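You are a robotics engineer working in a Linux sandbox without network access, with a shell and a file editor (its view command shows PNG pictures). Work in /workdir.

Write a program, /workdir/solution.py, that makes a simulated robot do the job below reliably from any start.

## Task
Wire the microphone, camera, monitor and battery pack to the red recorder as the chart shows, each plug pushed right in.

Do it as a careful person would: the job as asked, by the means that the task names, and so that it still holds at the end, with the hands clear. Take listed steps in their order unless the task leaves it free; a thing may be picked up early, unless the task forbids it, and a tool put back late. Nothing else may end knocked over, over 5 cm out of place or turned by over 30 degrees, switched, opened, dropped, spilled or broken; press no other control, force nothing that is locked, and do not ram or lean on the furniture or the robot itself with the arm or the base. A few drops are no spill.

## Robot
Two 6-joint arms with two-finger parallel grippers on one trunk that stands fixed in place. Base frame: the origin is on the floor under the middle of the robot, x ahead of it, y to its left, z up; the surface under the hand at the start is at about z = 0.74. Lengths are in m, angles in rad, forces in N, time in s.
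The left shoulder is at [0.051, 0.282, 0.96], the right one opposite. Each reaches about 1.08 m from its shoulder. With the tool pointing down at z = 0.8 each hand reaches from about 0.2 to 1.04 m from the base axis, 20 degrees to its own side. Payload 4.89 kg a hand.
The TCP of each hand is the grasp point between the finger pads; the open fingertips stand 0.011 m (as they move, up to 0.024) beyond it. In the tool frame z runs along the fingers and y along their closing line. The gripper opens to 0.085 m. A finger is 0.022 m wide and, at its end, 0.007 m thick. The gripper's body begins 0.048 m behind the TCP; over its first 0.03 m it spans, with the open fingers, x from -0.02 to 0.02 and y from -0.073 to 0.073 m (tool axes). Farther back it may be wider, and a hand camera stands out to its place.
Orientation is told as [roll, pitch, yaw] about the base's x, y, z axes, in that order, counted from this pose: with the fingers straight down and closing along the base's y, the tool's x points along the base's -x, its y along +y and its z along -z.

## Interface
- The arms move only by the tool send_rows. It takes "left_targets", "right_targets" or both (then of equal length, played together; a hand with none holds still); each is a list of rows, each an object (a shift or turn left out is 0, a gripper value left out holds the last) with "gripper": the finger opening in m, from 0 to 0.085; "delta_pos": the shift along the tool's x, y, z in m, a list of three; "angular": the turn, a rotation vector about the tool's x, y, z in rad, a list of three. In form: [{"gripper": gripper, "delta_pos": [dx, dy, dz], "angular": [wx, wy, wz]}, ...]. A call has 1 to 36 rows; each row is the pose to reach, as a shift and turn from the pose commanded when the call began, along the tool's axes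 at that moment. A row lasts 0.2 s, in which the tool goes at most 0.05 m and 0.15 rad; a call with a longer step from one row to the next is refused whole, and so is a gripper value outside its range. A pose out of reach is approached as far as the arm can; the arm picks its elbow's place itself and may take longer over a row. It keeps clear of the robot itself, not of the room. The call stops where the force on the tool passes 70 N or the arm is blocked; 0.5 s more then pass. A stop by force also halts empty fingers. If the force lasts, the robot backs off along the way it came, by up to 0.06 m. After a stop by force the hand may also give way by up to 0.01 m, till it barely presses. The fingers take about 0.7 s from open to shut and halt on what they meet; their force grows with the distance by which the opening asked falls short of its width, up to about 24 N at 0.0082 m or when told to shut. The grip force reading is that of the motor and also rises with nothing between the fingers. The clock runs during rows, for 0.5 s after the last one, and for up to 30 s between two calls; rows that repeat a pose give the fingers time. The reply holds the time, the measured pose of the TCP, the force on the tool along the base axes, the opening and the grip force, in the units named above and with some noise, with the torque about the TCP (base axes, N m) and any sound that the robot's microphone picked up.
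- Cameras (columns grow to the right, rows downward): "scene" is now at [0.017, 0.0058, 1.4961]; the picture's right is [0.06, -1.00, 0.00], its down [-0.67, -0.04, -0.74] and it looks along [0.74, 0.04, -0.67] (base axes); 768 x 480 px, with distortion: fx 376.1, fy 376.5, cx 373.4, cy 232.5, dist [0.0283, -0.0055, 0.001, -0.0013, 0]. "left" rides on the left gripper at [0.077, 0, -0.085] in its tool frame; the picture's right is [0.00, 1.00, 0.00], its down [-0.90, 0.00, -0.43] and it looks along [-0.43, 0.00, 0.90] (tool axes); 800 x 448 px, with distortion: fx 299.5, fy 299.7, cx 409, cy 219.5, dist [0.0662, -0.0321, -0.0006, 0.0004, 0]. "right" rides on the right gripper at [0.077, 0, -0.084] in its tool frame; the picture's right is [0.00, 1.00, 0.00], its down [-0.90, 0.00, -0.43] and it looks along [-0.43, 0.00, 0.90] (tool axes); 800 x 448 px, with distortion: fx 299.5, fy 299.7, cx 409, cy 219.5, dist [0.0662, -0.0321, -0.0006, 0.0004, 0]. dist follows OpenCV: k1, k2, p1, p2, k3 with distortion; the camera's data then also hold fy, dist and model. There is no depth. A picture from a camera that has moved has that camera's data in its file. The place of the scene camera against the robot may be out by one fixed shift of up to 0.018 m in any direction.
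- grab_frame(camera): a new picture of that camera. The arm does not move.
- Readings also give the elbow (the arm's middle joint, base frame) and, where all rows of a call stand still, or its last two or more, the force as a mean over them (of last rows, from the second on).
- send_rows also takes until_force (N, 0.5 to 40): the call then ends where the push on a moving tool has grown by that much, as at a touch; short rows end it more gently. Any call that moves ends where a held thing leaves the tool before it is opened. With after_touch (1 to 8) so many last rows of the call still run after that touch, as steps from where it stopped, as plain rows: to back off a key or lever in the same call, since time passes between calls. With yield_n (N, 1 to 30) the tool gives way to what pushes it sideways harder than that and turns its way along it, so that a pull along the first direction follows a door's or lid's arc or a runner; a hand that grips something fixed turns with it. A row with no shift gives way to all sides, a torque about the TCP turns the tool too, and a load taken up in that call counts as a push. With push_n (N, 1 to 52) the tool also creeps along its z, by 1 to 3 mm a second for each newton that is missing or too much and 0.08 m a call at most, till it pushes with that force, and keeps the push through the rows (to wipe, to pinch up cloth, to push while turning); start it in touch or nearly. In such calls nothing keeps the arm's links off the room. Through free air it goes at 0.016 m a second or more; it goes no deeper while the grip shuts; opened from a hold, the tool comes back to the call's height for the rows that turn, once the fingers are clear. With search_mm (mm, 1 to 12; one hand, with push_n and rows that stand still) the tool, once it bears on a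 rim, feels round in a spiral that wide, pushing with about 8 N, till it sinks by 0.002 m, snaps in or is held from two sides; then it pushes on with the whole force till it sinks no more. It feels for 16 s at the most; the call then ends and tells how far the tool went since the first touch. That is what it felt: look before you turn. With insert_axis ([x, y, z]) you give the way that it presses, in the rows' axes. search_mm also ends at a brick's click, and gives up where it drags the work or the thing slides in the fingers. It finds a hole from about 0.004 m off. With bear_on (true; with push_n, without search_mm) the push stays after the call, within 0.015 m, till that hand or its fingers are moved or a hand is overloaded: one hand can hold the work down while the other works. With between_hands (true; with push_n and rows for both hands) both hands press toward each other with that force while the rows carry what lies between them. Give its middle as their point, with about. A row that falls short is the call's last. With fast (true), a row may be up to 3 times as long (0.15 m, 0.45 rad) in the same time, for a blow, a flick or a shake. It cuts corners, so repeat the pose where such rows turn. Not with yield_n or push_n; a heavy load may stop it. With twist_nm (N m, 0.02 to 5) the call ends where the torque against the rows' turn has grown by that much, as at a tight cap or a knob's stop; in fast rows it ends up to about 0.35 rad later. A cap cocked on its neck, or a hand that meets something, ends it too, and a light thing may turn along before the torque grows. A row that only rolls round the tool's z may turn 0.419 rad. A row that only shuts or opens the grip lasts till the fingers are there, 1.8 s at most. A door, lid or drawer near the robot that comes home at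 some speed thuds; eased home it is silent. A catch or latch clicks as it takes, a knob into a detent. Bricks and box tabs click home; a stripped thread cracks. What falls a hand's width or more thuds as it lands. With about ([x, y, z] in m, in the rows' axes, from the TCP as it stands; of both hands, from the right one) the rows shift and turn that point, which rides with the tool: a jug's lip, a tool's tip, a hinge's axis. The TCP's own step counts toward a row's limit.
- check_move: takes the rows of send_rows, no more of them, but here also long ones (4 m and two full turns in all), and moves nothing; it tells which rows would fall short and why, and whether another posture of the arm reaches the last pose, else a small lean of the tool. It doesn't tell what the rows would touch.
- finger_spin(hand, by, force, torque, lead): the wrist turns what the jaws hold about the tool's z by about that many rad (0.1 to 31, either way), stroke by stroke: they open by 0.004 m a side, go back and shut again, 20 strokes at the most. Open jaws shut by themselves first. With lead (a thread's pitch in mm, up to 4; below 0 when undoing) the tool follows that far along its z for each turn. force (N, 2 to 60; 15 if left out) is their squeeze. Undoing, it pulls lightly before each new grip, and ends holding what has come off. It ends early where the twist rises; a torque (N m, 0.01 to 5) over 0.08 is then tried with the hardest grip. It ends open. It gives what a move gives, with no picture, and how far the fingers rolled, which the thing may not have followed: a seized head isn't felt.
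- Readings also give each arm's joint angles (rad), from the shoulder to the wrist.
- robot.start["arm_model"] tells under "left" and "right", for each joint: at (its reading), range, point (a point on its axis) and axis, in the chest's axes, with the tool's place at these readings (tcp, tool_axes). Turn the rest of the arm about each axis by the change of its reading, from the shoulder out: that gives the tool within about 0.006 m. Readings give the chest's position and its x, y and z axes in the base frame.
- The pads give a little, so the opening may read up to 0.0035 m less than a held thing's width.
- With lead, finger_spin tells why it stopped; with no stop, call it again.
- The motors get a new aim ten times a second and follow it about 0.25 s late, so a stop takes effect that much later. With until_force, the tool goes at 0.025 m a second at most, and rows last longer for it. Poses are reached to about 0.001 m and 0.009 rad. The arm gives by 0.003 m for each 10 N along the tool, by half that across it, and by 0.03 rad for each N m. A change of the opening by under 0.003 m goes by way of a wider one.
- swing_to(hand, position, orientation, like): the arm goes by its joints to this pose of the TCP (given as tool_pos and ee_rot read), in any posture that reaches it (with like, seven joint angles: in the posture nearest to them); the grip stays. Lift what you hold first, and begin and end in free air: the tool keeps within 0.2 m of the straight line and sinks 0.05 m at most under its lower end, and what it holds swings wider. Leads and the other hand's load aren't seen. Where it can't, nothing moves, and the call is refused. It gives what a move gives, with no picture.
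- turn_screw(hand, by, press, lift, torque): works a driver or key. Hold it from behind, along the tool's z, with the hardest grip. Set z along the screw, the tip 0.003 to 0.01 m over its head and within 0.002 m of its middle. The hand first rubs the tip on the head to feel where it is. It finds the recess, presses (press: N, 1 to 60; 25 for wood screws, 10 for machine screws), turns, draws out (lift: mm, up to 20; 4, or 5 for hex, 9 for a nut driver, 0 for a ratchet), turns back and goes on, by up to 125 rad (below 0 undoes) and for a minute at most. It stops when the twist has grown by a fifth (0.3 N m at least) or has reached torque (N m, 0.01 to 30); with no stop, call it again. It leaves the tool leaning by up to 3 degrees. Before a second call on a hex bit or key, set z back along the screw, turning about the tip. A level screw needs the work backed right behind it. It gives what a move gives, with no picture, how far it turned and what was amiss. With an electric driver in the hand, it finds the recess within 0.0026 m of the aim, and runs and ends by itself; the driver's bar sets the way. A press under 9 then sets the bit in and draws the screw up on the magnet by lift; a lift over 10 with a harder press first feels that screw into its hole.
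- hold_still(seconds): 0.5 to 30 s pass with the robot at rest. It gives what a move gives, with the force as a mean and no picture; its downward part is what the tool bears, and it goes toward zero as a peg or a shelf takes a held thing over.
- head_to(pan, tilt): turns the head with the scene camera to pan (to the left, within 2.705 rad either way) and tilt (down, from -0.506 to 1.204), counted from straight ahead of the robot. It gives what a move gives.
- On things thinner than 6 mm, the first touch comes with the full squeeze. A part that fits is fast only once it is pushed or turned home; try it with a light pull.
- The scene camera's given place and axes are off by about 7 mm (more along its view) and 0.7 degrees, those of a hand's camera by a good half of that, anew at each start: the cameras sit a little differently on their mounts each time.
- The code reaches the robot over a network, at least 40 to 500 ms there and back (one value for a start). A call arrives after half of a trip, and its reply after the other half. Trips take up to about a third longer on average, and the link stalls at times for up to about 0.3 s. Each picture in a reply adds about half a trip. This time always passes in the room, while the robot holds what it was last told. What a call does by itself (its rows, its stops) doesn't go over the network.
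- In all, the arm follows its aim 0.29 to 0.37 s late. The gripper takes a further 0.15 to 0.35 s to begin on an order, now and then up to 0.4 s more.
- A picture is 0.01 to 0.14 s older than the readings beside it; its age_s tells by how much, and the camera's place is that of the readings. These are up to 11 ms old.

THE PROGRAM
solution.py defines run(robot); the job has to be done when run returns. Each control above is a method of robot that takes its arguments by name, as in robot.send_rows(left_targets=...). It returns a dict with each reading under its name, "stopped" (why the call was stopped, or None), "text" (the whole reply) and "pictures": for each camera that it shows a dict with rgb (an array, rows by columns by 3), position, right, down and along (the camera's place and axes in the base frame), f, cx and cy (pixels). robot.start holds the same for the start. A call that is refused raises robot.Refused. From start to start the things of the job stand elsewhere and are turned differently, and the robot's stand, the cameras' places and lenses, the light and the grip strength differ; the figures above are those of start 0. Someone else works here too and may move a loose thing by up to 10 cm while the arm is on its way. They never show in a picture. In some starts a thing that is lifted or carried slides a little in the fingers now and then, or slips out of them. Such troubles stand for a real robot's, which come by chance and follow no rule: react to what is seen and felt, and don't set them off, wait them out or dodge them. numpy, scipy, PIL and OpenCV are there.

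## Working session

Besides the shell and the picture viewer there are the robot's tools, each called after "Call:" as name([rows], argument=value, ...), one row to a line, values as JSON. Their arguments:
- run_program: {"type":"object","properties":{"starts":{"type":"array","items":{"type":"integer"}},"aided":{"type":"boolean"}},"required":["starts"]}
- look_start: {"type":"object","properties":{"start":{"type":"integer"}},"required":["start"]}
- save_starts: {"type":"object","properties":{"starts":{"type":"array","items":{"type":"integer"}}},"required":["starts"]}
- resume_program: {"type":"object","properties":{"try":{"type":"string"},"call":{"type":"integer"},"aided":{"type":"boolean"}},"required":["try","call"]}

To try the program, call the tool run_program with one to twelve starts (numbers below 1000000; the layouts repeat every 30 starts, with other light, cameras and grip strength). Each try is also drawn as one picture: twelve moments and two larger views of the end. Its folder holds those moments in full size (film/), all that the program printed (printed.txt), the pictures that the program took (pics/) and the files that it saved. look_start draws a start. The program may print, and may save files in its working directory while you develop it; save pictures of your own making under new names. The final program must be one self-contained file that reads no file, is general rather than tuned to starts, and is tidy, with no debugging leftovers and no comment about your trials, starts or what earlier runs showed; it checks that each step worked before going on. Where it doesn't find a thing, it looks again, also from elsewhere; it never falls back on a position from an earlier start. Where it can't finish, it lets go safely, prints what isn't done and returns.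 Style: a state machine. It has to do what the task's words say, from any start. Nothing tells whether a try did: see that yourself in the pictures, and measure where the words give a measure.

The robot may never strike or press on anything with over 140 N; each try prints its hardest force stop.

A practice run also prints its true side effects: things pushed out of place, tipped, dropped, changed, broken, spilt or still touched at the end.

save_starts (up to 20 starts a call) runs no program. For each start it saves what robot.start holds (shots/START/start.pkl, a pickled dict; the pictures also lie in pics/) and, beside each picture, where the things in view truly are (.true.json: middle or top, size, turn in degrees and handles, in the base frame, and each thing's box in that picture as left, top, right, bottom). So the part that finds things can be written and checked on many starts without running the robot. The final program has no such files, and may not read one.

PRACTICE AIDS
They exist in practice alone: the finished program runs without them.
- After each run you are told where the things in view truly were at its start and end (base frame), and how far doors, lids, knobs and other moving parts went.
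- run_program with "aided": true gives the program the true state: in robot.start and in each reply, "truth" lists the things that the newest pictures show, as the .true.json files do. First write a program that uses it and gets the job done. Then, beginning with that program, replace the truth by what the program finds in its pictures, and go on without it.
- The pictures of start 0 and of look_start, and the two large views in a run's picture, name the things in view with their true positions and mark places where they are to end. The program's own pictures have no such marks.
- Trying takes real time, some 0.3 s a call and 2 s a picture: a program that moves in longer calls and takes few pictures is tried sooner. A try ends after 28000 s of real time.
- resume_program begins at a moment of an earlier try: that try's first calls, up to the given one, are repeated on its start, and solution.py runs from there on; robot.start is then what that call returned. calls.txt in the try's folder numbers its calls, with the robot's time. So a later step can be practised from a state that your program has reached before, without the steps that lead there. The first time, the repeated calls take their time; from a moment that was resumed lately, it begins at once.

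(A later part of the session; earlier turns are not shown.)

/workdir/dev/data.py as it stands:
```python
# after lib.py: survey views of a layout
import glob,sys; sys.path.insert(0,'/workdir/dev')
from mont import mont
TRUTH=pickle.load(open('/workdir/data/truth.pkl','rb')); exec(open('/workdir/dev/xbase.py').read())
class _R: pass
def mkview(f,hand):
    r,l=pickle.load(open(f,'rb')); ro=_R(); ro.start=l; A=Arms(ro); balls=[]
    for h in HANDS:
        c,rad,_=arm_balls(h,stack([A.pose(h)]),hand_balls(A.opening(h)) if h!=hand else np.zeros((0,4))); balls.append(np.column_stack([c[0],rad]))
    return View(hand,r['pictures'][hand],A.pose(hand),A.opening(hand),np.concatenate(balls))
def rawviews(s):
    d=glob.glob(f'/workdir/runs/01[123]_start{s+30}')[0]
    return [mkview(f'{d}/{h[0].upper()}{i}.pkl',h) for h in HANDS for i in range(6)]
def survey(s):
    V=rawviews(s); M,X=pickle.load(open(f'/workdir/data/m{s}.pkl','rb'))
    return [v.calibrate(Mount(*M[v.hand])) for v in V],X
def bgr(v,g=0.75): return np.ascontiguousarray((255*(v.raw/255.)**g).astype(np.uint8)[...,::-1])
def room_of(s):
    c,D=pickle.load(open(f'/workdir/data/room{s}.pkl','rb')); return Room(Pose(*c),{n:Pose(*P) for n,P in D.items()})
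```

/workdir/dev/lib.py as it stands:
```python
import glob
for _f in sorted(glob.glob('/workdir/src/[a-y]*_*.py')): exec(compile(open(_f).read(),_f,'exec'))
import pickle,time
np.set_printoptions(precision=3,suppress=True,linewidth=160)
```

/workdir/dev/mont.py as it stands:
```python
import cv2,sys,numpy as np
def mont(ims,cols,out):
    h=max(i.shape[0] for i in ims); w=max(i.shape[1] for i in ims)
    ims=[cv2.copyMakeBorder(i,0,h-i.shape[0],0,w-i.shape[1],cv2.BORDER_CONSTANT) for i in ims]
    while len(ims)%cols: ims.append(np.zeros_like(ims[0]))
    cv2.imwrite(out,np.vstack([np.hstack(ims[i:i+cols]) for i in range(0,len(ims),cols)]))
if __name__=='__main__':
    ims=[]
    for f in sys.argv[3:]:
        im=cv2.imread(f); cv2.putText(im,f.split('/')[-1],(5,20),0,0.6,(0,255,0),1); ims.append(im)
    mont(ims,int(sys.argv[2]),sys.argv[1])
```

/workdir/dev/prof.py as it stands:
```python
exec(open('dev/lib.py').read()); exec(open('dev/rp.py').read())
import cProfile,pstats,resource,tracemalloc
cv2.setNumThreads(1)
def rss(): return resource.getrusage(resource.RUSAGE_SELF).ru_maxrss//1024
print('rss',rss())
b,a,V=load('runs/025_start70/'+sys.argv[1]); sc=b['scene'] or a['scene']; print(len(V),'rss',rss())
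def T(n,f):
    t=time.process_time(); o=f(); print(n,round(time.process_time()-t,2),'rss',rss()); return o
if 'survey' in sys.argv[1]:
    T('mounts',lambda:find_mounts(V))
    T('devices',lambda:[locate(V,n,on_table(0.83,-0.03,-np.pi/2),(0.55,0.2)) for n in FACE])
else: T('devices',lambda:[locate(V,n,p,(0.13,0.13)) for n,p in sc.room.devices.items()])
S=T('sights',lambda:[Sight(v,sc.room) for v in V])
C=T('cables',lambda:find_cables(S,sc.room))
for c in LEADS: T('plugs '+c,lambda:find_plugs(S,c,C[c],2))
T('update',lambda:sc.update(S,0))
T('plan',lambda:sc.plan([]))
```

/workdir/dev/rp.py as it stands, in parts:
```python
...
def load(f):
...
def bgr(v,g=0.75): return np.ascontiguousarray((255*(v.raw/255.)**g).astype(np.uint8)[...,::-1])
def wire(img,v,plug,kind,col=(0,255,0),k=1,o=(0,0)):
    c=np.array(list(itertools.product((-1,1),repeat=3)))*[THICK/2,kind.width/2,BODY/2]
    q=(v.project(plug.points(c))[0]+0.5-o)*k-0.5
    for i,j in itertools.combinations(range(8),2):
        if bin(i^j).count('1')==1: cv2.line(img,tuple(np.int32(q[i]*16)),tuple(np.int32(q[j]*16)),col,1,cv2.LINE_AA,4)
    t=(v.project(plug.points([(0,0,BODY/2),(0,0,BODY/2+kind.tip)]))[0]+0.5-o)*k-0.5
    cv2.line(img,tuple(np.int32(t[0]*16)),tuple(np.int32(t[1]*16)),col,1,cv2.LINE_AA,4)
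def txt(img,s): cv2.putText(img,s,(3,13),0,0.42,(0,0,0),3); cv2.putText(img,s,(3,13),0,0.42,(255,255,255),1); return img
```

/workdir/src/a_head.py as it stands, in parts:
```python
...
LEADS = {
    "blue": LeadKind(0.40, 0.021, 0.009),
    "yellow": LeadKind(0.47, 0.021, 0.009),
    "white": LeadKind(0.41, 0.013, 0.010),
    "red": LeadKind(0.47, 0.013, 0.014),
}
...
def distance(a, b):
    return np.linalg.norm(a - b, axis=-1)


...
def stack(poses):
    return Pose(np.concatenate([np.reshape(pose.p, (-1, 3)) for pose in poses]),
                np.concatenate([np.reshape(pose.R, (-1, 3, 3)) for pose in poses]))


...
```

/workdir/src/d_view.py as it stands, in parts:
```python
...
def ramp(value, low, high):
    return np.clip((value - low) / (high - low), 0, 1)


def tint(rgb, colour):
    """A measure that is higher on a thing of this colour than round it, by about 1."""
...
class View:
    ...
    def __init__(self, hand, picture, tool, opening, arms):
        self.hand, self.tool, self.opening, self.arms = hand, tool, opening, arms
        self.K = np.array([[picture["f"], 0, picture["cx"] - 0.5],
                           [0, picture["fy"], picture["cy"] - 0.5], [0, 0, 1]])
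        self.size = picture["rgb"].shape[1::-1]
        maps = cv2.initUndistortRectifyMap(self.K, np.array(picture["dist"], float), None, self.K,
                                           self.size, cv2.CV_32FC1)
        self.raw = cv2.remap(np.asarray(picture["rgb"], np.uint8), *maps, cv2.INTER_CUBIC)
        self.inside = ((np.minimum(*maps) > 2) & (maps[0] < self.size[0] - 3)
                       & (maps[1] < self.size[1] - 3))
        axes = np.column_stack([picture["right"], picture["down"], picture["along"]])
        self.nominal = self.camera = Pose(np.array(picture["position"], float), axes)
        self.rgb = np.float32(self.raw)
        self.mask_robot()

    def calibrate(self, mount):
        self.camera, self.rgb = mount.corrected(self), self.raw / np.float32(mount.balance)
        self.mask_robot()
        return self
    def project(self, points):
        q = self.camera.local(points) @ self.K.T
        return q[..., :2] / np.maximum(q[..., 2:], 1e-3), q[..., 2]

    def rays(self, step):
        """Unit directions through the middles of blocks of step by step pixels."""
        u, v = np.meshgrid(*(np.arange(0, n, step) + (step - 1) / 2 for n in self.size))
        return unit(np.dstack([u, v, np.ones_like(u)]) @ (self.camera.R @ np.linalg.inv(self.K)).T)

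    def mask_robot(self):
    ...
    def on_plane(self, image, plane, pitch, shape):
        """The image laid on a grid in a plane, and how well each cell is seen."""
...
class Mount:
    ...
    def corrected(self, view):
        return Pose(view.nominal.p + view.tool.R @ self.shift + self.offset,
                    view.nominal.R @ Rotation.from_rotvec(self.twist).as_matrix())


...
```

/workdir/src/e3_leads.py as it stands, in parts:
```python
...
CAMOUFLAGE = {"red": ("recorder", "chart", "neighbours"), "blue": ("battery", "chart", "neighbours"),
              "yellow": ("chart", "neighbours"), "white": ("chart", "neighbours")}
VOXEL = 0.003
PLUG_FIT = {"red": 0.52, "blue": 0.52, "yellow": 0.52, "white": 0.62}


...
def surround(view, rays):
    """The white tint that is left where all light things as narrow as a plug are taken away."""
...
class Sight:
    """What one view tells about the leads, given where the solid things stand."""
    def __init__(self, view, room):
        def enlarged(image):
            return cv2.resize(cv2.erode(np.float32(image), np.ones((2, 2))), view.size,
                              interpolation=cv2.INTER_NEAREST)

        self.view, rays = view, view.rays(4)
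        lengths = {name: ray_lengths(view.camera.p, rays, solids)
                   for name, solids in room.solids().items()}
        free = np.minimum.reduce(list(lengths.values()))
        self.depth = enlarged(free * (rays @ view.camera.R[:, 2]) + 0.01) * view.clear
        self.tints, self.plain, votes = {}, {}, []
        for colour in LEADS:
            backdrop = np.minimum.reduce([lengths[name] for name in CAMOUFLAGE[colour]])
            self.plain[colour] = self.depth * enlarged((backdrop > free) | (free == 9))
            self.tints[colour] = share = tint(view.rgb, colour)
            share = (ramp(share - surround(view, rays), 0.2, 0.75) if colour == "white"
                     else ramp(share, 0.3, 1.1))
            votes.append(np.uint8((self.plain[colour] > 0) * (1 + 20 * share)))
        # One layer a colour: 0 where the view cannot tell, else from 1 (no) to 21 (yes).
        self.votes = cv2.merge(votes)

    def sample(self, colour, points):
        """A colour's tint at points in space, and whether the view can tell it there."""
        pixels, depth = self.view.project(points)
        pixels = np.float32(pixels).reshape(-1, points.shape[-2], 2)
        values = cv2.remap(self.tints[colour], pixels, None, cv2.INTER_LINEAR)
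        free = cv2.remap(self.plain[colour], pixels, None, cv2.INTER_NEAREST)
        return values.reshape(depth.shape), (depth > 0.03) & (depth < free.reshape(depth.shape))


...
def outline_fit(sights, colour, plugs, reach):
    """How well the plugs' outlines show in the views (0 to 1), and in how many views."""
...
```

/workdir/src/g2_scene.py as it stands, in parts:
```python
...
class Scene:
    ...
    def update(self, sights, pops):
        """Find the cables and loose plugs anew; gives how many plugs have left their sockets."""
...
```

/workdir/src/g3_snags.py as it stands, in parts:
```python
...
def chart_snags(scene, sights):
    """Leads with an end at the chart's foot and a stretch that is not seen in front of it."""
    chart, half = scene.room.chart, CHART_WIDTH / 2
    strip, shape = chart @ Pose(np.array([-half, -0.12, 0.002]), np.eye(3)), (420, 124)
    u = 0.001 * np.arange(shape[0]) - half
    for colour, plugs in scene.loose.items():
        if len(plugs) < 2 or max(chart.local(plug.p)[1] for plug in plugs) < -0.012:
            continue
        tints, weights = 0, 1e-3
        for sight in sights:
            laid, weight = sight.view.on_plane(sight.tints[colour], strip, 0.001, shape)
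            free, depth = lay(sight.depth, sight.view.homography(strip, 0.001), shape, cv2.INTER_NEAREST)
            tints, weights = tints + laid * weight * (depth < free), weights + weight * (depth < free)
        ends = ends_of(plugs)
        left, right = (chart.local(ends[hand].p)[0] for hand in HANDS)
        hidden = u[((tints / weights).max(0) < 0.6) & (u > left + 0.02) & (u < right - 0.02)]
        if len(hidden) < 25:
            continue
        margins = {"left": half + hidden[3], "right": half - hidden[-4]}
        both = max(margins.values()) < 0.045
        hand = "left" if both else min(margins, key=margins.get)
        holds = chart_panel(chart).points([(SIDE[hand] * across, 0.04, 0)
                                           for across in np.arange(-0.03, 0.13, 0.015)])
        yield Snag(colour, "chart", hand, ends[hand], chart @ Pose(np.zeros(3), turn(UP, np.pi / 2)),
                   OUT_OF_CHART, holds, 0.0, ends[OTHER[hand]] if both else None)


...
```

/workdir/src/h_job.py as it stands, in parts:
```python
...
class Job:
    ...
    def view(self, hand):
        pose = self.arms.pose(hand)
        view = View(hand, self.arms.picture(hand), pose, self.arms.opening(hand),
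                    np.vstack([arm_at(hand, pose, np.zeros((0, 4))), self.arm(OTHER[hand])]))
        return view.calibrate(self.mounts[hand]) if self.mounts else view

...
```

```bash
cd /workdir; cat dev/pl3.py dev/sn.py dev/why.py; ls data | sed 's/[0-9]*\.pkl//' | sort | uniq -c
```

```text
exec(open('dev/lib.py').read()); exec(open('dev/rp.py').read())
for s in map(int,sys.argv[1:]):
    sc=_unplain(pickle.load(open(f'data/scene{s}.pkl','rb'))[0])
    for so,p in sc.tasks():
        m=cheapest(sc.plan_wiring(p,so))
        if m:
            g=m.grasp; ob=sc.obstacles(parked_arm(OTHER[m.hand]),m.colour,p); F=np.vstack([finger_balls(g.opening) - [0, 0, back, 0] for back in (0, 0.007, 0.02)]); F=g.tool.points(F[:,:3]),F[:,3]
            c,r,rm=arm_balls(m.hand,stack([g.tool]),body_balls(g.opening))
            print(s,so.colour[0],so.device[:3],m.hand[0],f'{g.cost:.1f}/{m.cost:.1f} p{np.degrees(np.arccos(g.held.R[2,2])):.0f} r{np.degrees(g.roll):.0f} op{g.opening:.3f} fing {1000*ob.clearance(*F,table=False):.1f} {1000*ob.cable_clearance(*F):.1f} body {1000*ob.clearance(c,r)[0]:.0f} {1000*ob.cable_clearance(c,r)[0]:.0f} room {1000*rm[0]:.0f}',p.p.round(3))
        else: print(s,so,None)
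        if m: sc.plugged[so]=m.spin; rest=[q for q in sc.loose[m.colour] if q is not p]; sc.guess_lead(m); sc.loose[m.colour]=rest
# offline: snag detection on the surveys
exec(open('dev/lib.py').read()); exec(open('dev/data.py').read())
_src=open('/workdir/dev/dbg.py').read(); _ALL=[s for p in WIRING.values() for s in p]; exec(_src[_src.index('def _plain'):_src.index('class _Robot')])
for s in map(int,sys.argv[1:]):
    t0=time.process_time(); V,X=survey(s); sc=Scene(room_of(s)); S=[Sight(v,sc.room) for v in V]; sc.update(S,0)
    sn=[*device_snags(sc),*chart_snags(sc,S)]
    pickle.dump(_plain([sc,sn]),open(f'data/snag{s}.pkl','wb'))
    print(s,sc.all_seen(),[(x.colour,x.thing,x.hand,bool(x.far_plug)) for x in sn],f'{time.process_time()-t0:.0f}s',flush=True)
# why a plan was costly: python3 dev/why.py RUN:START:N(choose)
exec(open('dev/lib.py').read()); exec(open('dev/rp.py').read())
def parts(hand,pose,tool,sc,colour,plug):
    c,r,rm=arm_balls(hand,stack([pose]),tool); c=c[0]; oa=parked_arm(OTHER[hand]); ob=sc.obstacles(oa,colour,plug)
    hard={n:min(float((box_distance(s,c)-r).min()) for s in S) for n,S in sc.room.solids().items()}; hard['plug/arm']=float(Obstacles([],ob.balls).clearance(c[None],r,table=False)[0]); n=min(hard,key=hard.get)
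    g,i=ob.cable_tree.query(c); k=np.argmin(g-r); P=ob.cable_tree.data[i[k]]; col=min(LEADS,key=lambda x: distance(sc.cables[x],P).min(initial=9))
    return f'{n[:5]} {1000*hard[n]:.0f} cab {col[0]} {1000*(g-r)[k]:.0f}@b{k}/{len(tool)},z{1000*(P[2]-TABLE):.0f} room {1000*rm[0]:.0f}'
for arg in sys.argv[1:]:
    r,s,*ns=arg.split(':')
    for n in ns:
        f=glob.glob(f'runs/{int(r):03d}_start{s}/{int(n):03d}_*.pkl')[0]; d=pickle.load(open(f,'rb')); sc=_unplain(d['after'])['scene']; print('#',f)
        for so,p in sc.tasks()[:int(__import__('os').environ.get('N',2))]:
            print(' ',so,p.p,p.R[:,2].round(2),p.R[2,1].round(2))
            for hand in HANDS:
                oa=parked_arm(OTHER[hand]); G=sc.grasps(hand,so.colour,p,oa,45,FOR_WIRING); M=[m for m in sc.plan_wiring(p,so) if m.hand==hand]; m=cheapest(M); g=m.grasp if m else G.best()
                ic,spin=plan_insertion(hand,g,so,sc.room,sc.obstacles(oa,so.colour),sc.other_end(so.colour,p)); T=sc.room.seated(so,spin)@g.held.inverse()
                ob=sc.obstacles(oa,so.colour,p); F=np.vstack([finger_balls(g.opening) - [0, 0, back, 0] for back in (0, 0.007, 0.02)]); F=g.tool.points(F[:,:3]),F[:,3]
                print(f'    {hand[0]} g{g.cost:.0f} p{np.degrees(np.arccos(g.held.R[2,2])):.0f} r{np.degrees(g.roll):.0f} w{g.width} fing {1000*ob.clearance(*F,table=False):.1f}/{1000*ob.cable_clearance(*F):.1f} [{parts(hand,g.tool,body_balls(g.opening),sc,so.colour,p)}] ins {ic:.0f} [{parts(hand,T,body_balls(g.opening),sc,so.colour,None)}]')
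     30 cal
      1 charts
     30 m
      1 mean
     30 room
     30 scene
     30 snag
      1 truth
```

```bash
cd /workdir; cp -r src src_025; python3 - <<'E'
import re
def sub(f,a,b,n=1):
    s=open(f).read(); assert s.count(a)>=1,(f,a); open(f,'w').write(s.replace(a,b) if n==0 else s.replace(a,b,n))
f='src/d_view.py'
sub(f,'''        self.rgb = np.float32(self.raw)
        self.mask_robot()

    def calibrate(self, mount):
        self.camera, self.rgb = mount.corrected(self), self.raw / np.float32(mount.balance)
''','''        self.balance = np.ones(3)
        self.mask_robot()

    @property
    def rgb(self):
        return cv2.transform(np.float32(self.raw), np.diag(1 / self.balance))

    def calibrate(self, mount):
        self.camera, self.balance = mount.corrected(self), mount.balance
''')
f='src/e3_leads.py'
sub(f,'''        self.view, rays = view, view.rays(4)
''','''        self.view, rgb, rays = view, view.rgb, view.rays(4)
''')
sub(f,'''        self.tints, self.plain, votes = {}, {}, []
        for colour in LEADS:
            backdrop = np.minimum.reduce([lengths[name] for name in CAMOUFLAGE[colour]])
            self.plain[colour] = self.depth * enlarged((backdrop > free) | (free == 9))
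            self.tints[colour] = share = tint(view.rgb, colour)
            share = (ramp(share - surround(view, rays), 0.2, 0.75) if colour == "white"
                     else ramp(share, 0.3, 1.1))
            votes.append(np.uint8((self.plain[colour] > 0) * (1 + 20 * share)))
''','''        self.tints, votes = {}, []
        for colour in LEADS:
            backdrop = np.minimum.reduce([lengths[name] for name in CAMOUFLAGE[colour]])
            plain = view.clear * enlarged((backdrop > free) | (free == 9))
            share = tint(rgb, colour)
            self.tints[colour] = np.int16(TINT_UNIT * share)
            share = (ramp(share - surround(view, rays), 0.2, 0.75) if colour == "white"
                     else ramp(share, 0.3, 1.1))
            votes.append(np.uint8(plain * (1 + 20 * share)))
''')
sub(f,'''        values = cv2.remap(self.tints[colour], pixels, None, cv2.INTER_LINEAR)
        free = cv2.remap(self.plain[colour], pixels, None, cv2.INTER_NEAREST)
''','''        values = cv2.remap(self.tints[colour], pixels, None, cv2.INTER_LINEAR) / TINT_UNIT
        votes = cv2.remap(self.votes, pixels, None, cv2.INTER_NEAREST)[..., list(LEADS).index(colour)]
        free = cv2.remap(self.depth, pixels, None, cv2.INTER_NEAREST) * (votes > 0)
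''')
sub(f,'VOXEL = 0.003\n','VOXEL = 0.003\nTINT_UNIT = 500   # tints are stored as whole numbers\n')
sub('src/g3_snags.py','sight.view.on_plane(sight.tints[colour], strip','sight.view.on_plane(sight.tints[colour] / TINT_UNIT, strip')
E
OMP_NUM_THREADS=1 python3 dev/prof.py 012_look.pkl; OMP_NUM_THREADS=1 python3 dev/prof.py 001_survey.pkl
```

```text
rss 92
6 rss 115
devices 4.29 rss 172
sights 1.19 rss 174
cables 1.65 rss 174
plugs blue 4.11 rss 174
plugs yellow 0.79 rss 175
plugs white 0.53 rss 175
plugs red 0.61 rss 175
update 8.45 rss 175
plan 0.18 rss 175
rss 93
12 rss 128
mounts 9.82 rss 210
devices 9.8 rss 214
sights 2.36 rss 232
cables 3.52 rss 233
plugs blue 0.88 rss 241
plugs yellow 1.24 rss 247
plugs white 0.84 rss 247
plugs red 1.01 rss 247
update 7.47 rss 247
plan 0.23 rss 247
```

```bash
cd /workdir; sed -i 's/^TINT_UNIT = 500/TINT_UNIT = 400/' src/e3_leads.py; cat > dev/fp.py <<'E'
# plug finding on saved looks: python3 dev/fp.py RUN:START:N...
exec(open('dev/lib.py').read()); exec(open('dev/rp.py').read())
_sp=settle_plug
def settle_plug(S,c,place):
    t=time.process_time(); p=_sp(S,c,place); (f,),(n,)=outline_fit(S,c,stack([p]),0.0018); T=[x['centre'] for v in V for x in v.truth if x['name']==c+' plug']
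    print('   ',c,place,'->',p.p,p.R[:,2].round(2),f'fit {f:.2f} n {n:.1f} err {1000*distance(np.array(T),p.p).min() if T else -1:.0f} {time.process_time()-t:.2f}s'); return p
for arg in sys.argv[1:]:
    r,s,*ns=arg.split(':')
    for n in ns:
        f=glob.glob(f'runs/{int(r):03d}_start{s}/{int(n):03d}_*.pkl')[0]; b,a,V=load(f); sc=a['scene']; print(f,len(V),[str(x) for x in sc.plugged])
        S=[Sight(v,sc.room) for v in V]; sc.update(S,0)
E
python3 dev/fp.py 25:70:12 25:68:19:23 25:67:15
```

```text
runs/025_start70/012_look.pkl 6 ['blue plug in recorder CAMERA']
    blue [ 0.627 -0.323  0.754] -> [ 0.625 -0.33   0.751] [-0.27 -0.96  0.05] fit 0.62 n 1.8 err 1 0.12s
    blue [ 0.624 -0.338  0.748] -> [ 0.625 -0.33   0.751] [-0.27 -0.96  0.03] fit 0.62 n 1.8 err 1 0.12s
    blue [ 0.651 -0.215  0.748] -> [ 0.659 -0.205  0.751] [0.43 0.9  0.02] fit 0.33 n 2.6 err 128 0.17s
    blue [ 0.702 -0.041  0.862] -> [ 0.699 -0.032  0.86 ] [-0.11 -0.96  0.24] fit 0.63 n 3.9 err 67 0.28s
    yellow [ 0.888 -0.263  0.751] -> [ 0.889 -0.271  0.747] [-0.01 -1.   -0.  ] fit 0.68 n 4.2 err 2 0.38s
    yellow [0.888 0.244 0.751] -> [0.89  0.245 0.747] [0.01 1.   0.  ] fit 0.66 n 3.7 err 1 0.31s
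    white [0.798 0.316 0.751] -> [0.8   0.314 0.747] [ 0.02  1.   -0.01] fit 0.74 n 3.0 err 2 0.22s
    white [ 0.798 -0.143  0.751] -> [ 0.799 -0.144  0.747] [ 0.01 -1.    0.03] fit 0.76 n 4.0 err 1 0.25s
    red [ 0.924 -0.26   0.748] -> [ 0.926 -0.264  0.747] [ 0.02 -1.    0.  ] fit 0.64 n 3.8 err 1 0.13s
    red [0.924 0.253 0.748] -> [0.926 0.253 0.746] [0.03 1.   0.  ] fit 0.64 n 3.7 err 2 0.13s
runs/025_start68/019_look.pkl 12 ['blue plug in recorder CAMERA', 'blue plug in camera OUT']
    yellow [ 0.992 -0.206  0.751] -> [ 0.993 -0.206  0.747] [ 0.16 -0.99  0.02] fit 0.72 n 8.3 err 1 0.52s
    yellow [0.977 0.298 0.751] -> [0.977 0.307 0.747] [0.01 1.   0.02] fit 0.68 n 6.2 err 1 0.43s
    white [0.743 0.175 0.76 ] -> [0.744 0.176 0.756] [-0.36 -0.   -0.93] fit 0.52 n 2.3 err 203 0.18s
    white [ 0.917 -0.326  0.751] -> [ 0.917 -0.334  0.747] [-0.01 -1.   -0.  ] fit 0.68 n 6.6 err 1 0.35s
    white [0.938 0.121 0.751] -> [0.939 0.121 0.747] [ 0.03  1.   -0.  ] fit 0.54 n 8.6 err 1 0.43s
    white [0.737 0.172 0.775] -> [0.74  0.177 0.747] [-0.96 -0.26 -0.  ] fit 0.39 n 2.4 err 207 0.24s
    white [0.752 0.178 0.775] -> [0.746 0.178 0.747] [-0.96 -0.28 -0.01] fit 0.43 n 1.7 err 201 0.17s
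    white [ 0.92  -0.341  0.745] -> [ 0.917 -0.333  0.747] [-0.   -1.   -0.01] fit 0.71 n 6.7 err 1 0.27s
    white [0.734 0.169 0.796] -> [0.746 0.171 0.747] [0.51 0.86 0.01] fit 0.29 n 1.5 err 200 0.14s
    white [0.728 0.169 0.757] -> [0.721 0.17  0.747] [0.37 0.93 0.02] fit 0.34 n 1.4 err 223 0.07s
    white [0.707 0.118 0.793] -> [0.708 0.11  0.793] [ 0.24 -0.97 -0.01] fit 0.31 n 2.6 err 236 0.17s
    white [0.944 0.106 0.751] -> [0.939 0.121 0.747] [0.02 1.   0.  ] fit 0.55 n 9.1 err 1 0.51s
    white [ 0.794 -0.218  0.754] -> [ 0.795 -0.216  0.747] [-0.91 -0.42 -0.01] fit 0.48 n 2.0 err 169 0.16s
    white [0.755 0.184 0.754] -> [0.746 0.178 0.747] [-0.97 -0.26 -0.01] fit 0.42 n 1.6 err 201 0.15s
    white [0.944 0.136 0.748] -> [0.939 0.121 0.747] [ 0.03  1.   -0.01] fit 0.55 n 8.0 err 1 0.40s
    white [ 0.917 -0.311  0.745] -> [ 0.917 -0.333  0.747] [-0.01 -1.   -0.02] fit 0.73 n 6.7 err 1 0.33s
    white [ 0.686 -0.026  0.841] -> [ 0.687 -0.038  0.747] [ 0.13  0.99 -0.  ] fit 0.35 n 2.0 err 298 0.12s
    white [0.884 0.313 0.751] -> [0.878 0.314 0.755] [ 0.73 -0.03 -0.68] fit 0.37 n 1.5 err 203 0.07s
    white [0.932 0.112 0.763] -> [0.936 0.117 0.757] [-0.26  0.63  0.73] fit 0.41 n 8.9 err 12 0.31s
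    white [0.722 0.178 0.769] -> [0.738 0.178 0.747] [-0.98 -0.17  0.  ] fit 0.45 n 1.5 err 209 0.09s
    white [ 0.806 -0.209  0.748] -> [ 0.795 -0.215  0.747] [-0.92 -0.4  -0.01] fit 0.48 n 1.6 err 170 0.07s
    white [ 0.794 -0.212  0.769] -> [ 0.795 -0.216  0.747] [-0.92 -0.38 -0.01] fit 0.46 n 1.9 err 169 0.10s
    red [1.004 0.139 0.748] -> [1.004 0.145 0.747] [0.09 1.   0.02] fit 0.68 n 6.8 err 2 0.22s
    red [ 0.959 -0.362  0.748] -> [ 0.958 -0.369  0.747] [-0.05 -1.    0.01] fit 0.72 n 8.4 err 2 0.41s
runs/025_start68/023_look.pkl 6 ['blue plug in recorder CAMERA', 'blue plug in camera OUT']
    yellow [ 0.992 -0.2    0.751] -> [ 0.992 -0.203  0.748] [ 0.11 -0.99  0.06] fit 0.66 n 4.5 err 2 0.27s
    yellow [0.839 0.151 0.751] -> [0.836 0.16  0.75 ] [-0.12  0.98  0.15] fit 0.56 n 2.3 err 1 0.18s
    yellow [0.839 0.157 0.766] -> [0.836 0.16  0.75 ] [-0.14  0.98  0.11] fit 0.55 n 2.3 err 1 0.18s
    yellow [ 0.98  -0.2    0.766] -> [ 0.985 -0.193  0.754] [-0.13 -0.97  0.21] fit 0.52 n 4.7 err 16 0.29s
    yellow [ 0.986 -0.182  0.748] -> [ 0.985 -0.191  0.753] [-0.14 -0.97  0.18] fit 0.52 n 4.8 err 17 0.29s
    yellow [0.839 0.136 0.745] -> [0.836 0.16  0.75 ] [-0.12  0.99  0.08] fit 0.55 n 2.3 err 1 0.17s
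    yellow [ 0.989 -0.164  0.748] -> [ 0.986 -0.178  0.751] [0.15 0.99 0.01] fit 0.40 n 4.9 err 27 0.25s
    yellow [0.848 0.163 0.745] -> [0.836 0.16  0.749] [-0.13  0.99  0.11] fit 0.54 n 2.2 err 0 0.17s
    yellow [0.842 0.115 0.748] -> [0.837 0.118 0.752] [-0.23  0.97  0.07] fit 0.29 n 3.2 err 42 0.23s
    yellow [ 0.98  -0.182  0.763] -> [ 0.984 -0.192  0.754] [-0.17 -0.95  0.27] fit 0.51 n 4.8 err 17 0.30s
    yellow [0.995 0.052 0.745] -> [0.994 0.057 0.747] [-0.32  0.95  0.01] fit 0.29 n 4.7 err 189 0.30s
    yellow [0.845 0.142 0.763] -> [0.84  0.155 0.751] [0.01 1.   0.06] fit 0.35 n 2.6 err 7 0.19s
    yellow [0.842 0.097 0.748] -> [0.838 0.106 0.751] [-0.06 -1.    0.  ] fit 0.28 n 3.2 err 54 0.25s
    yellow [ 1.004 -0.221  0.742] -> [ 0.993 -0.214  0.747] [ 0.41 -0.91 -0.02] fit 0.32 n 3.9 err 10 0.26s
    yellow [ 0.986 -0.146  0.748] -> [ 0.987 -0.144  0.754] [-0.03  0.99  0.17] fit 0.38 n 5.0 err 61 0.32s
    yellow [0.839 0.169 0.778] -> [0.836 0.16  0.75 ] [-0.11  0.99  0.12] fit 0.56 n 2.3 err 1 0.19s
    yellow [1.001 0.037 0.745] -> [0.996 0.043 0.757] [-0.23  0.9   0.37] fit 0.33 n 5.0 err 198 0.28s
    yellow [0.827 0.163 0.757] -> [0.832 0.161 0.753] [-0.32  0.95  0.05] fit 0.40 n 1.5 err 6 0.14s
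    yellow [0.962 0.07  0.745] -> [0.962 0.069 0.754] [ 0.98 -0.05  0.2 ] fit 0.32 n 5.0 err 156 0.26s
    yellow [ 0.986 -0.065  0.748] -> [ 0.983 -0.078  0.755] [0.08 0.96 0.28] fit 0.28 n 5.1 err 127 0.36s
    white [0.938 0.124 0.751] -> [0.939 0.121 0.747] [0. 1. 0.] fit 0.56 n 5.0 err 1 0.26s
    white [ 0.92  -0.326  0.751] -> [ 0.917 -0.333  0.747] [-0.01 -1.   -0.  ] fit 0.66 n 3.9 err 1 0.16s
    white [0.938 0.106 0.751] -> [0.939 0.121 0.747] [-0.01  1.    0.01] fit 0.58 n 5.0 err 1 0.16s
    white [ 0.725 -0.059  0.748] -> [ 0.728 -0.058  0.746] [-0.45  0.89  0.  ] fit 0.36 n 2.3 err 277 0.10s
    white [ 0.716 -0.044  0.772] -> [ 0.715 -0.035  0.773] [-0.08 -1.    0.  ] fit 0.33 n 2.3 err 274 0.10s
    white [0.74  0.079 0.757] -> [0.733 0.077 0.747] [-1.    0.03  0.02] fit 0.40 n 2.2 err 211 0.09s
    white [0.932 0.115 0.763] -> [0.937 0.118 0.756] [-0.23  0.75  0.62] fit 0.48 n 4.8 err 11 0.16s
    white [0.74  0.085 0.778] -> [0.748 0.083 0.747] [-0.97  0.25  0.02] fit 0.41 n 1.8 err 195 0.10s
    white [ 0.92  -0.341  0.745] -> [ 0.917 -0.333  0.747] [-0.01 -1.   -0.01] fit 0.67 n 3.9 err 1 0.13s
    white [ 0.917 -0.311  0.745] -> [ 0.917 -0.333  0.747] [-0.  1. -0.] fit 0.43 n 3.9 err 1 0.13s
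    white [0.737 0.088 0.796] -> [0.739 0.085 0.747] [ 0.4  -0.92 -0.02] fit 0.36 n 1.4 err 203 0.10s
    white [ 0.722 -0.044  0.754] -> [ 0.726 -0.054  0.747] [-0.44  0.9  -0.  ] fit 0.38 n 1.7 err 276 0.10s
    white [0.755 0.103 0.835] -> [0.757 0.104 0.834] [-0.48  0.05  0.88] fit 0.60 n 2.7 err 203 0.10s
    white [0.737 0.169 0.79 ] -> [0.736 0.166 0.793] [ 0.4   0.44 -0.81] fit 0.44 n 1.4 err 213 0.07s
    white [ 0.914 -0.317  0.763] -> [ 0.917 -0.332  0.747] [ 0.01  1.   -0.  ] fit 0.40 n 3.9 err 3 0.16s
    white [0.749 0.13  0.82 ] -> [0.74  0.13  0.826] [-0.47  0.08  0.88] fit 0.64 n 2.7 err 215 0.12s
    white [0.944 0.136 0.742] -> [0.939 0.121 0.747] [0.   1.   0.02] fit 0.61 n 5.0 err 1 0.27s
    white [0.731 0.166 0.805] -> [0.732 0.166 0.807] [ 0.68  0.73 -0.  ] fit 0.40 n 1.5 err 221 0.10s
    white [0.794 0.178 0.838] -> [0.783 0.179 0.746] [ 0.98 -0.18  0.  ] fit 0.25 n 0.4 err 166 0.10s
    white [0.95  0.118 0.742] -> [0.946 0.123 0.747] [ 0.79 -0.62 -0.02] fit 0.23 n 4.7 err 8 0.17s
    red [1.004 0.145 0.748] -> [1.005 0.142 0.747] [-0.07  1.    0.02] fit 0.68 n 3.9 err 3 0.19s
    red [ 0.959 -0.362  0.748] -> [ 0.958 -0.369  0.747] [-0.06 -1.   -0.  ] fit 0.71 n 4.8 err 2 0.22s
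runs/025_start67/015_look.pkl 12 ['blue plug in recorder CAMERA', 'blue plug in camera OUT']
    yellow [ 0.987 -0.373  0.751] -> [ 0.99  -0.371  0.747] [-0.01 -1.    0.  ] fit 0.70 n 7.6 err 1 0.49s
    yellow [0.999 0.137 0.751] -> [1.002 0.143 0.748] [0.07 1.   0.05] fit 0.70 n 6.8 err 2 0.43s
    white [ 0.954 -0.325  0.751] -> [ 0.955 -0.332  0.746] [ 0.04 -1.    0.  ] fit 0.62 n 8.2 err 1 0.49s
    white [0.954 0.128 0.751] -> [0.955 0.122 0.747] [0.05 1.   0.  ] fit 0.55 n 6.8 err 1 0.37s
    white [0.78  0.125 0.757] -> [0.795 0.13  0.747] [-0.96 -0.28 -0.01] fit 0.52 n 4.6 err 160 0.28s
    white [ 0.96  -0.34   0.748] -> [ 0.955 -0.332  0.746] [ 0.04 -1.    0.  ] fit 0.60 n 8.2 err 1 0.38s
    white [0.954 0.11  0.751] -> [0.956 0.122 0.746] [0.05 1.   0.  ] fit 0.57 n 6.8 err 1 0.43s
    white [0.81  0.137 0.757] -> [0.832 0.137 0.747] [-0.98 -0.22 -0.01] fit 0.52 n 3.2 err 124 0.23s
    white [0.804 0.134 0.772] -> [0.81  0.133 0.747] [-0.96 -0.27 -0.02] fit 0.54 n 4.2 err 146 0.22s
    white [0.948 0.119 0.763] -> [0.955 0.122 0.747] [ 0.04  1.   -0.  ] fit 0.50 n 6.8 err 1 0.40s
    white [ 0.954 -0.31   0.745] -> [ 0.956 -0.332  0.747] [ 0.05 -1.    0.  ] fit 0.62 n 7.0 err 1 0.29s
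    white [0.846 0.143 0.754] -> [0.853 0.142 0.747] [ 0.99  0.15 -0.02] fit 0.61 n 3.0 err 104 0.22s
    white [0.828 0.14  0.754] -> [0.833 0.138 0.747] [-0.97 -0.23 -0.04] fit 0.56 n 3.2 err 123 0.27s
    white [ 0.948 -0.337  0.76 ] -> [ 0.955 -0.331  0.75 ] [-0.03 -0.97  0.23] fit 0.74 n 8.2 err 5 0.47s
    white [0.795 0.131 0.757] -> [0.795 0.13  0.747] [-0.96 -0.27 -0.03] fit 0.53 n 4.6 err 160 0.23s
    white [0.774 0.11  0.757] -> [0.775 0.117 0.747] [-0.16  0.99  0.  ] fit 0.47 n 3.1 err 180 0.18s
    white [0.786 0.125 0.772] -> [0.81  0.133 0.747] [-0.96 -0.27 -0.03] fit 0.55 n 4.2 err 146 0.26s
    white [ 1.002 -0.508  0.817] -> [ 1.01  -0.501  0.814] [0.18 0.98 0.04] fit 0.56 n 5.9 err 189 0.30s
    white [0.81  0.134 0.787] -> [0.821 0.135 0.747] [-0.97 -0.26 -0.01] fit 0.55 n 3.5 err 135 0.26s
    white [0.789 0.113 0.751] -> [0.795 0.12  0.747] [-0.72 -0.69 -0.  ] fit 0.31 n 3.9 err 160 0.27s
    white [0.879 0.281 0.769] -> [0.88  0.276 0.765] [-0.37  0.93  0.  ] fit 0.30 n 1.4 err 171 0.11s
    white [ 0.945 -0.316  0.763] -> [ 0.949 -0.323  0.757] [-0.62  0.31  0.72] fit 0.49 n 8.0 err 16 0.44s
    red [ 1.002 -0.277  0.748] -> [ 1.002 -0.282  0.747] [ 0.07 -1.   -0.  ] fit 0.73 n 6.7 err 2 0.35s
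    red [0.984 0.227 0.748] -> [0.984 0.231 0.746] [-0.  1.  0.] fit 0.72 n 8.3 err 2 0.41s
```

```bash
cd /workdir; cat > dev/wv.py <<'E'
# crops round true plugs: python3 dev/wv.py colour RUN:START:N ...
exec(open('dev/lib.py').read()); exec(open('dev/rp.py').read())
ims=[]; col=sys.argv[1]
for arg in sys.argv[2:]:
    r,s,*ns=arg.split(':')
    for n in ns:
        f=glob.glob(f'runs/{int(r):03d}_start{s}/{int(n):03d}_*.pkl')[0]; b,a,V=load(f); sc=a['scene']
        T=np.array(list({tuple(x['centre']) for v in V for x in v.truth if x['name']==col+' plug'})); T=[T[np.argmax(T[:,1])],T[np.argmin(T[:,1])]]
        for t in T:
            k=0
            for v in sorted(V,key=lambda v:distance(v.camera.p,t)):
                q,d=v.project(t); x,y=np.int32(q)
                if d<0.03 or not(30<x<770 and 30<y<418) or not v.clear[y,x] or k>=6: continue
                k+=1; im=cv2.resize(bgr(v,1)[y-30:y+30,x-30:x+30],None,fx=3.5,fy=3.5,interpolation=cv2.INTER_CUBIC); ims.append(txt(im,f'{s}/{n} {v.hand[0]} {d:.2f}'))
            ims+=[np.zeros_like(ims[0])]*(6-k)
mont(ims,6,'view/a.png')
E
python3 dev/wv.py white 25:67:15 25:68:19 25:70:12
```

```text
(no output)
```

View /workdir/view/a.png

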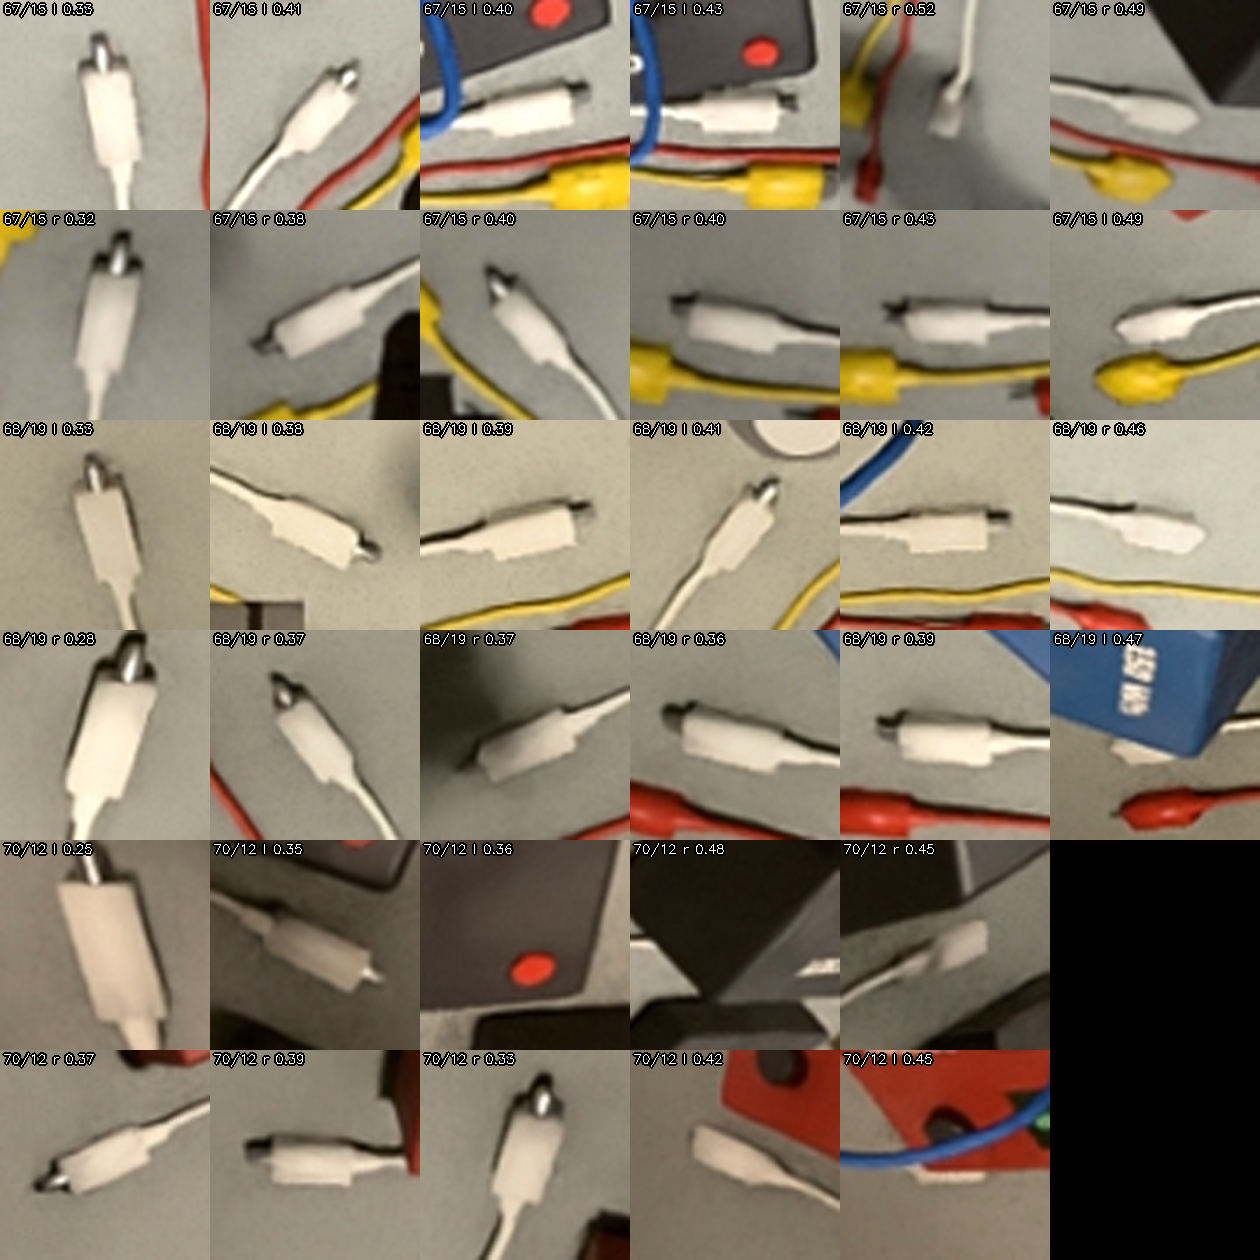

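```bash
cd /workdir; cat > dev/pv.py <<'E'
# crops round found plugs: python3 dev/pv.py colour RUN:START:N ...
exec(open('dev/lib.py').read()); exec(open('dev/rp.py').read())
ims=[]; col=sys.argv[1]
for arg in sys.argv[2:]:
    r,s,*ns=arg.split(':')
    for n in ns:
        f=glob.glob(f'runs/{int(r):03d}_start{s}/{int(n):03d}_*.pkl')[0]; b,a,V=load(f); sc=a['scene']
        for p in sc.loose[col]:
            k=0
            for v in sorted(V,key=lambda v:distance(v.camera.p,p.p)):
                q,d=v.project(p.p); x,y=np.int32(q); h=42
                if d<0.03 or not(h<x<800-h and h<y<448-h) or k>=6: continue
                k+=1; im=cv2.resize(bgr(v,1)[y-h:y+h,x-h:x+h],None,fx=2.5,fy=2.5,interpolation=cv2.INTER_CUBIC); wire(im,v,p,LEADS[col],k=2.5,o=(x-h,y-h)); ims.append(txt(im,f'{s}/{n} {v.hand[0]} {d:.2f}'))
            ims+=[np.zeros_like(ims[0])]*(6-k)
mont(ims,6,'view/a.png')
E
python3 dev/pv.py blue 25:70:12:16:20 25:66:15:19; ls runs/02[05]_*/*_look.pkl | wc -l
```

```text
151
```

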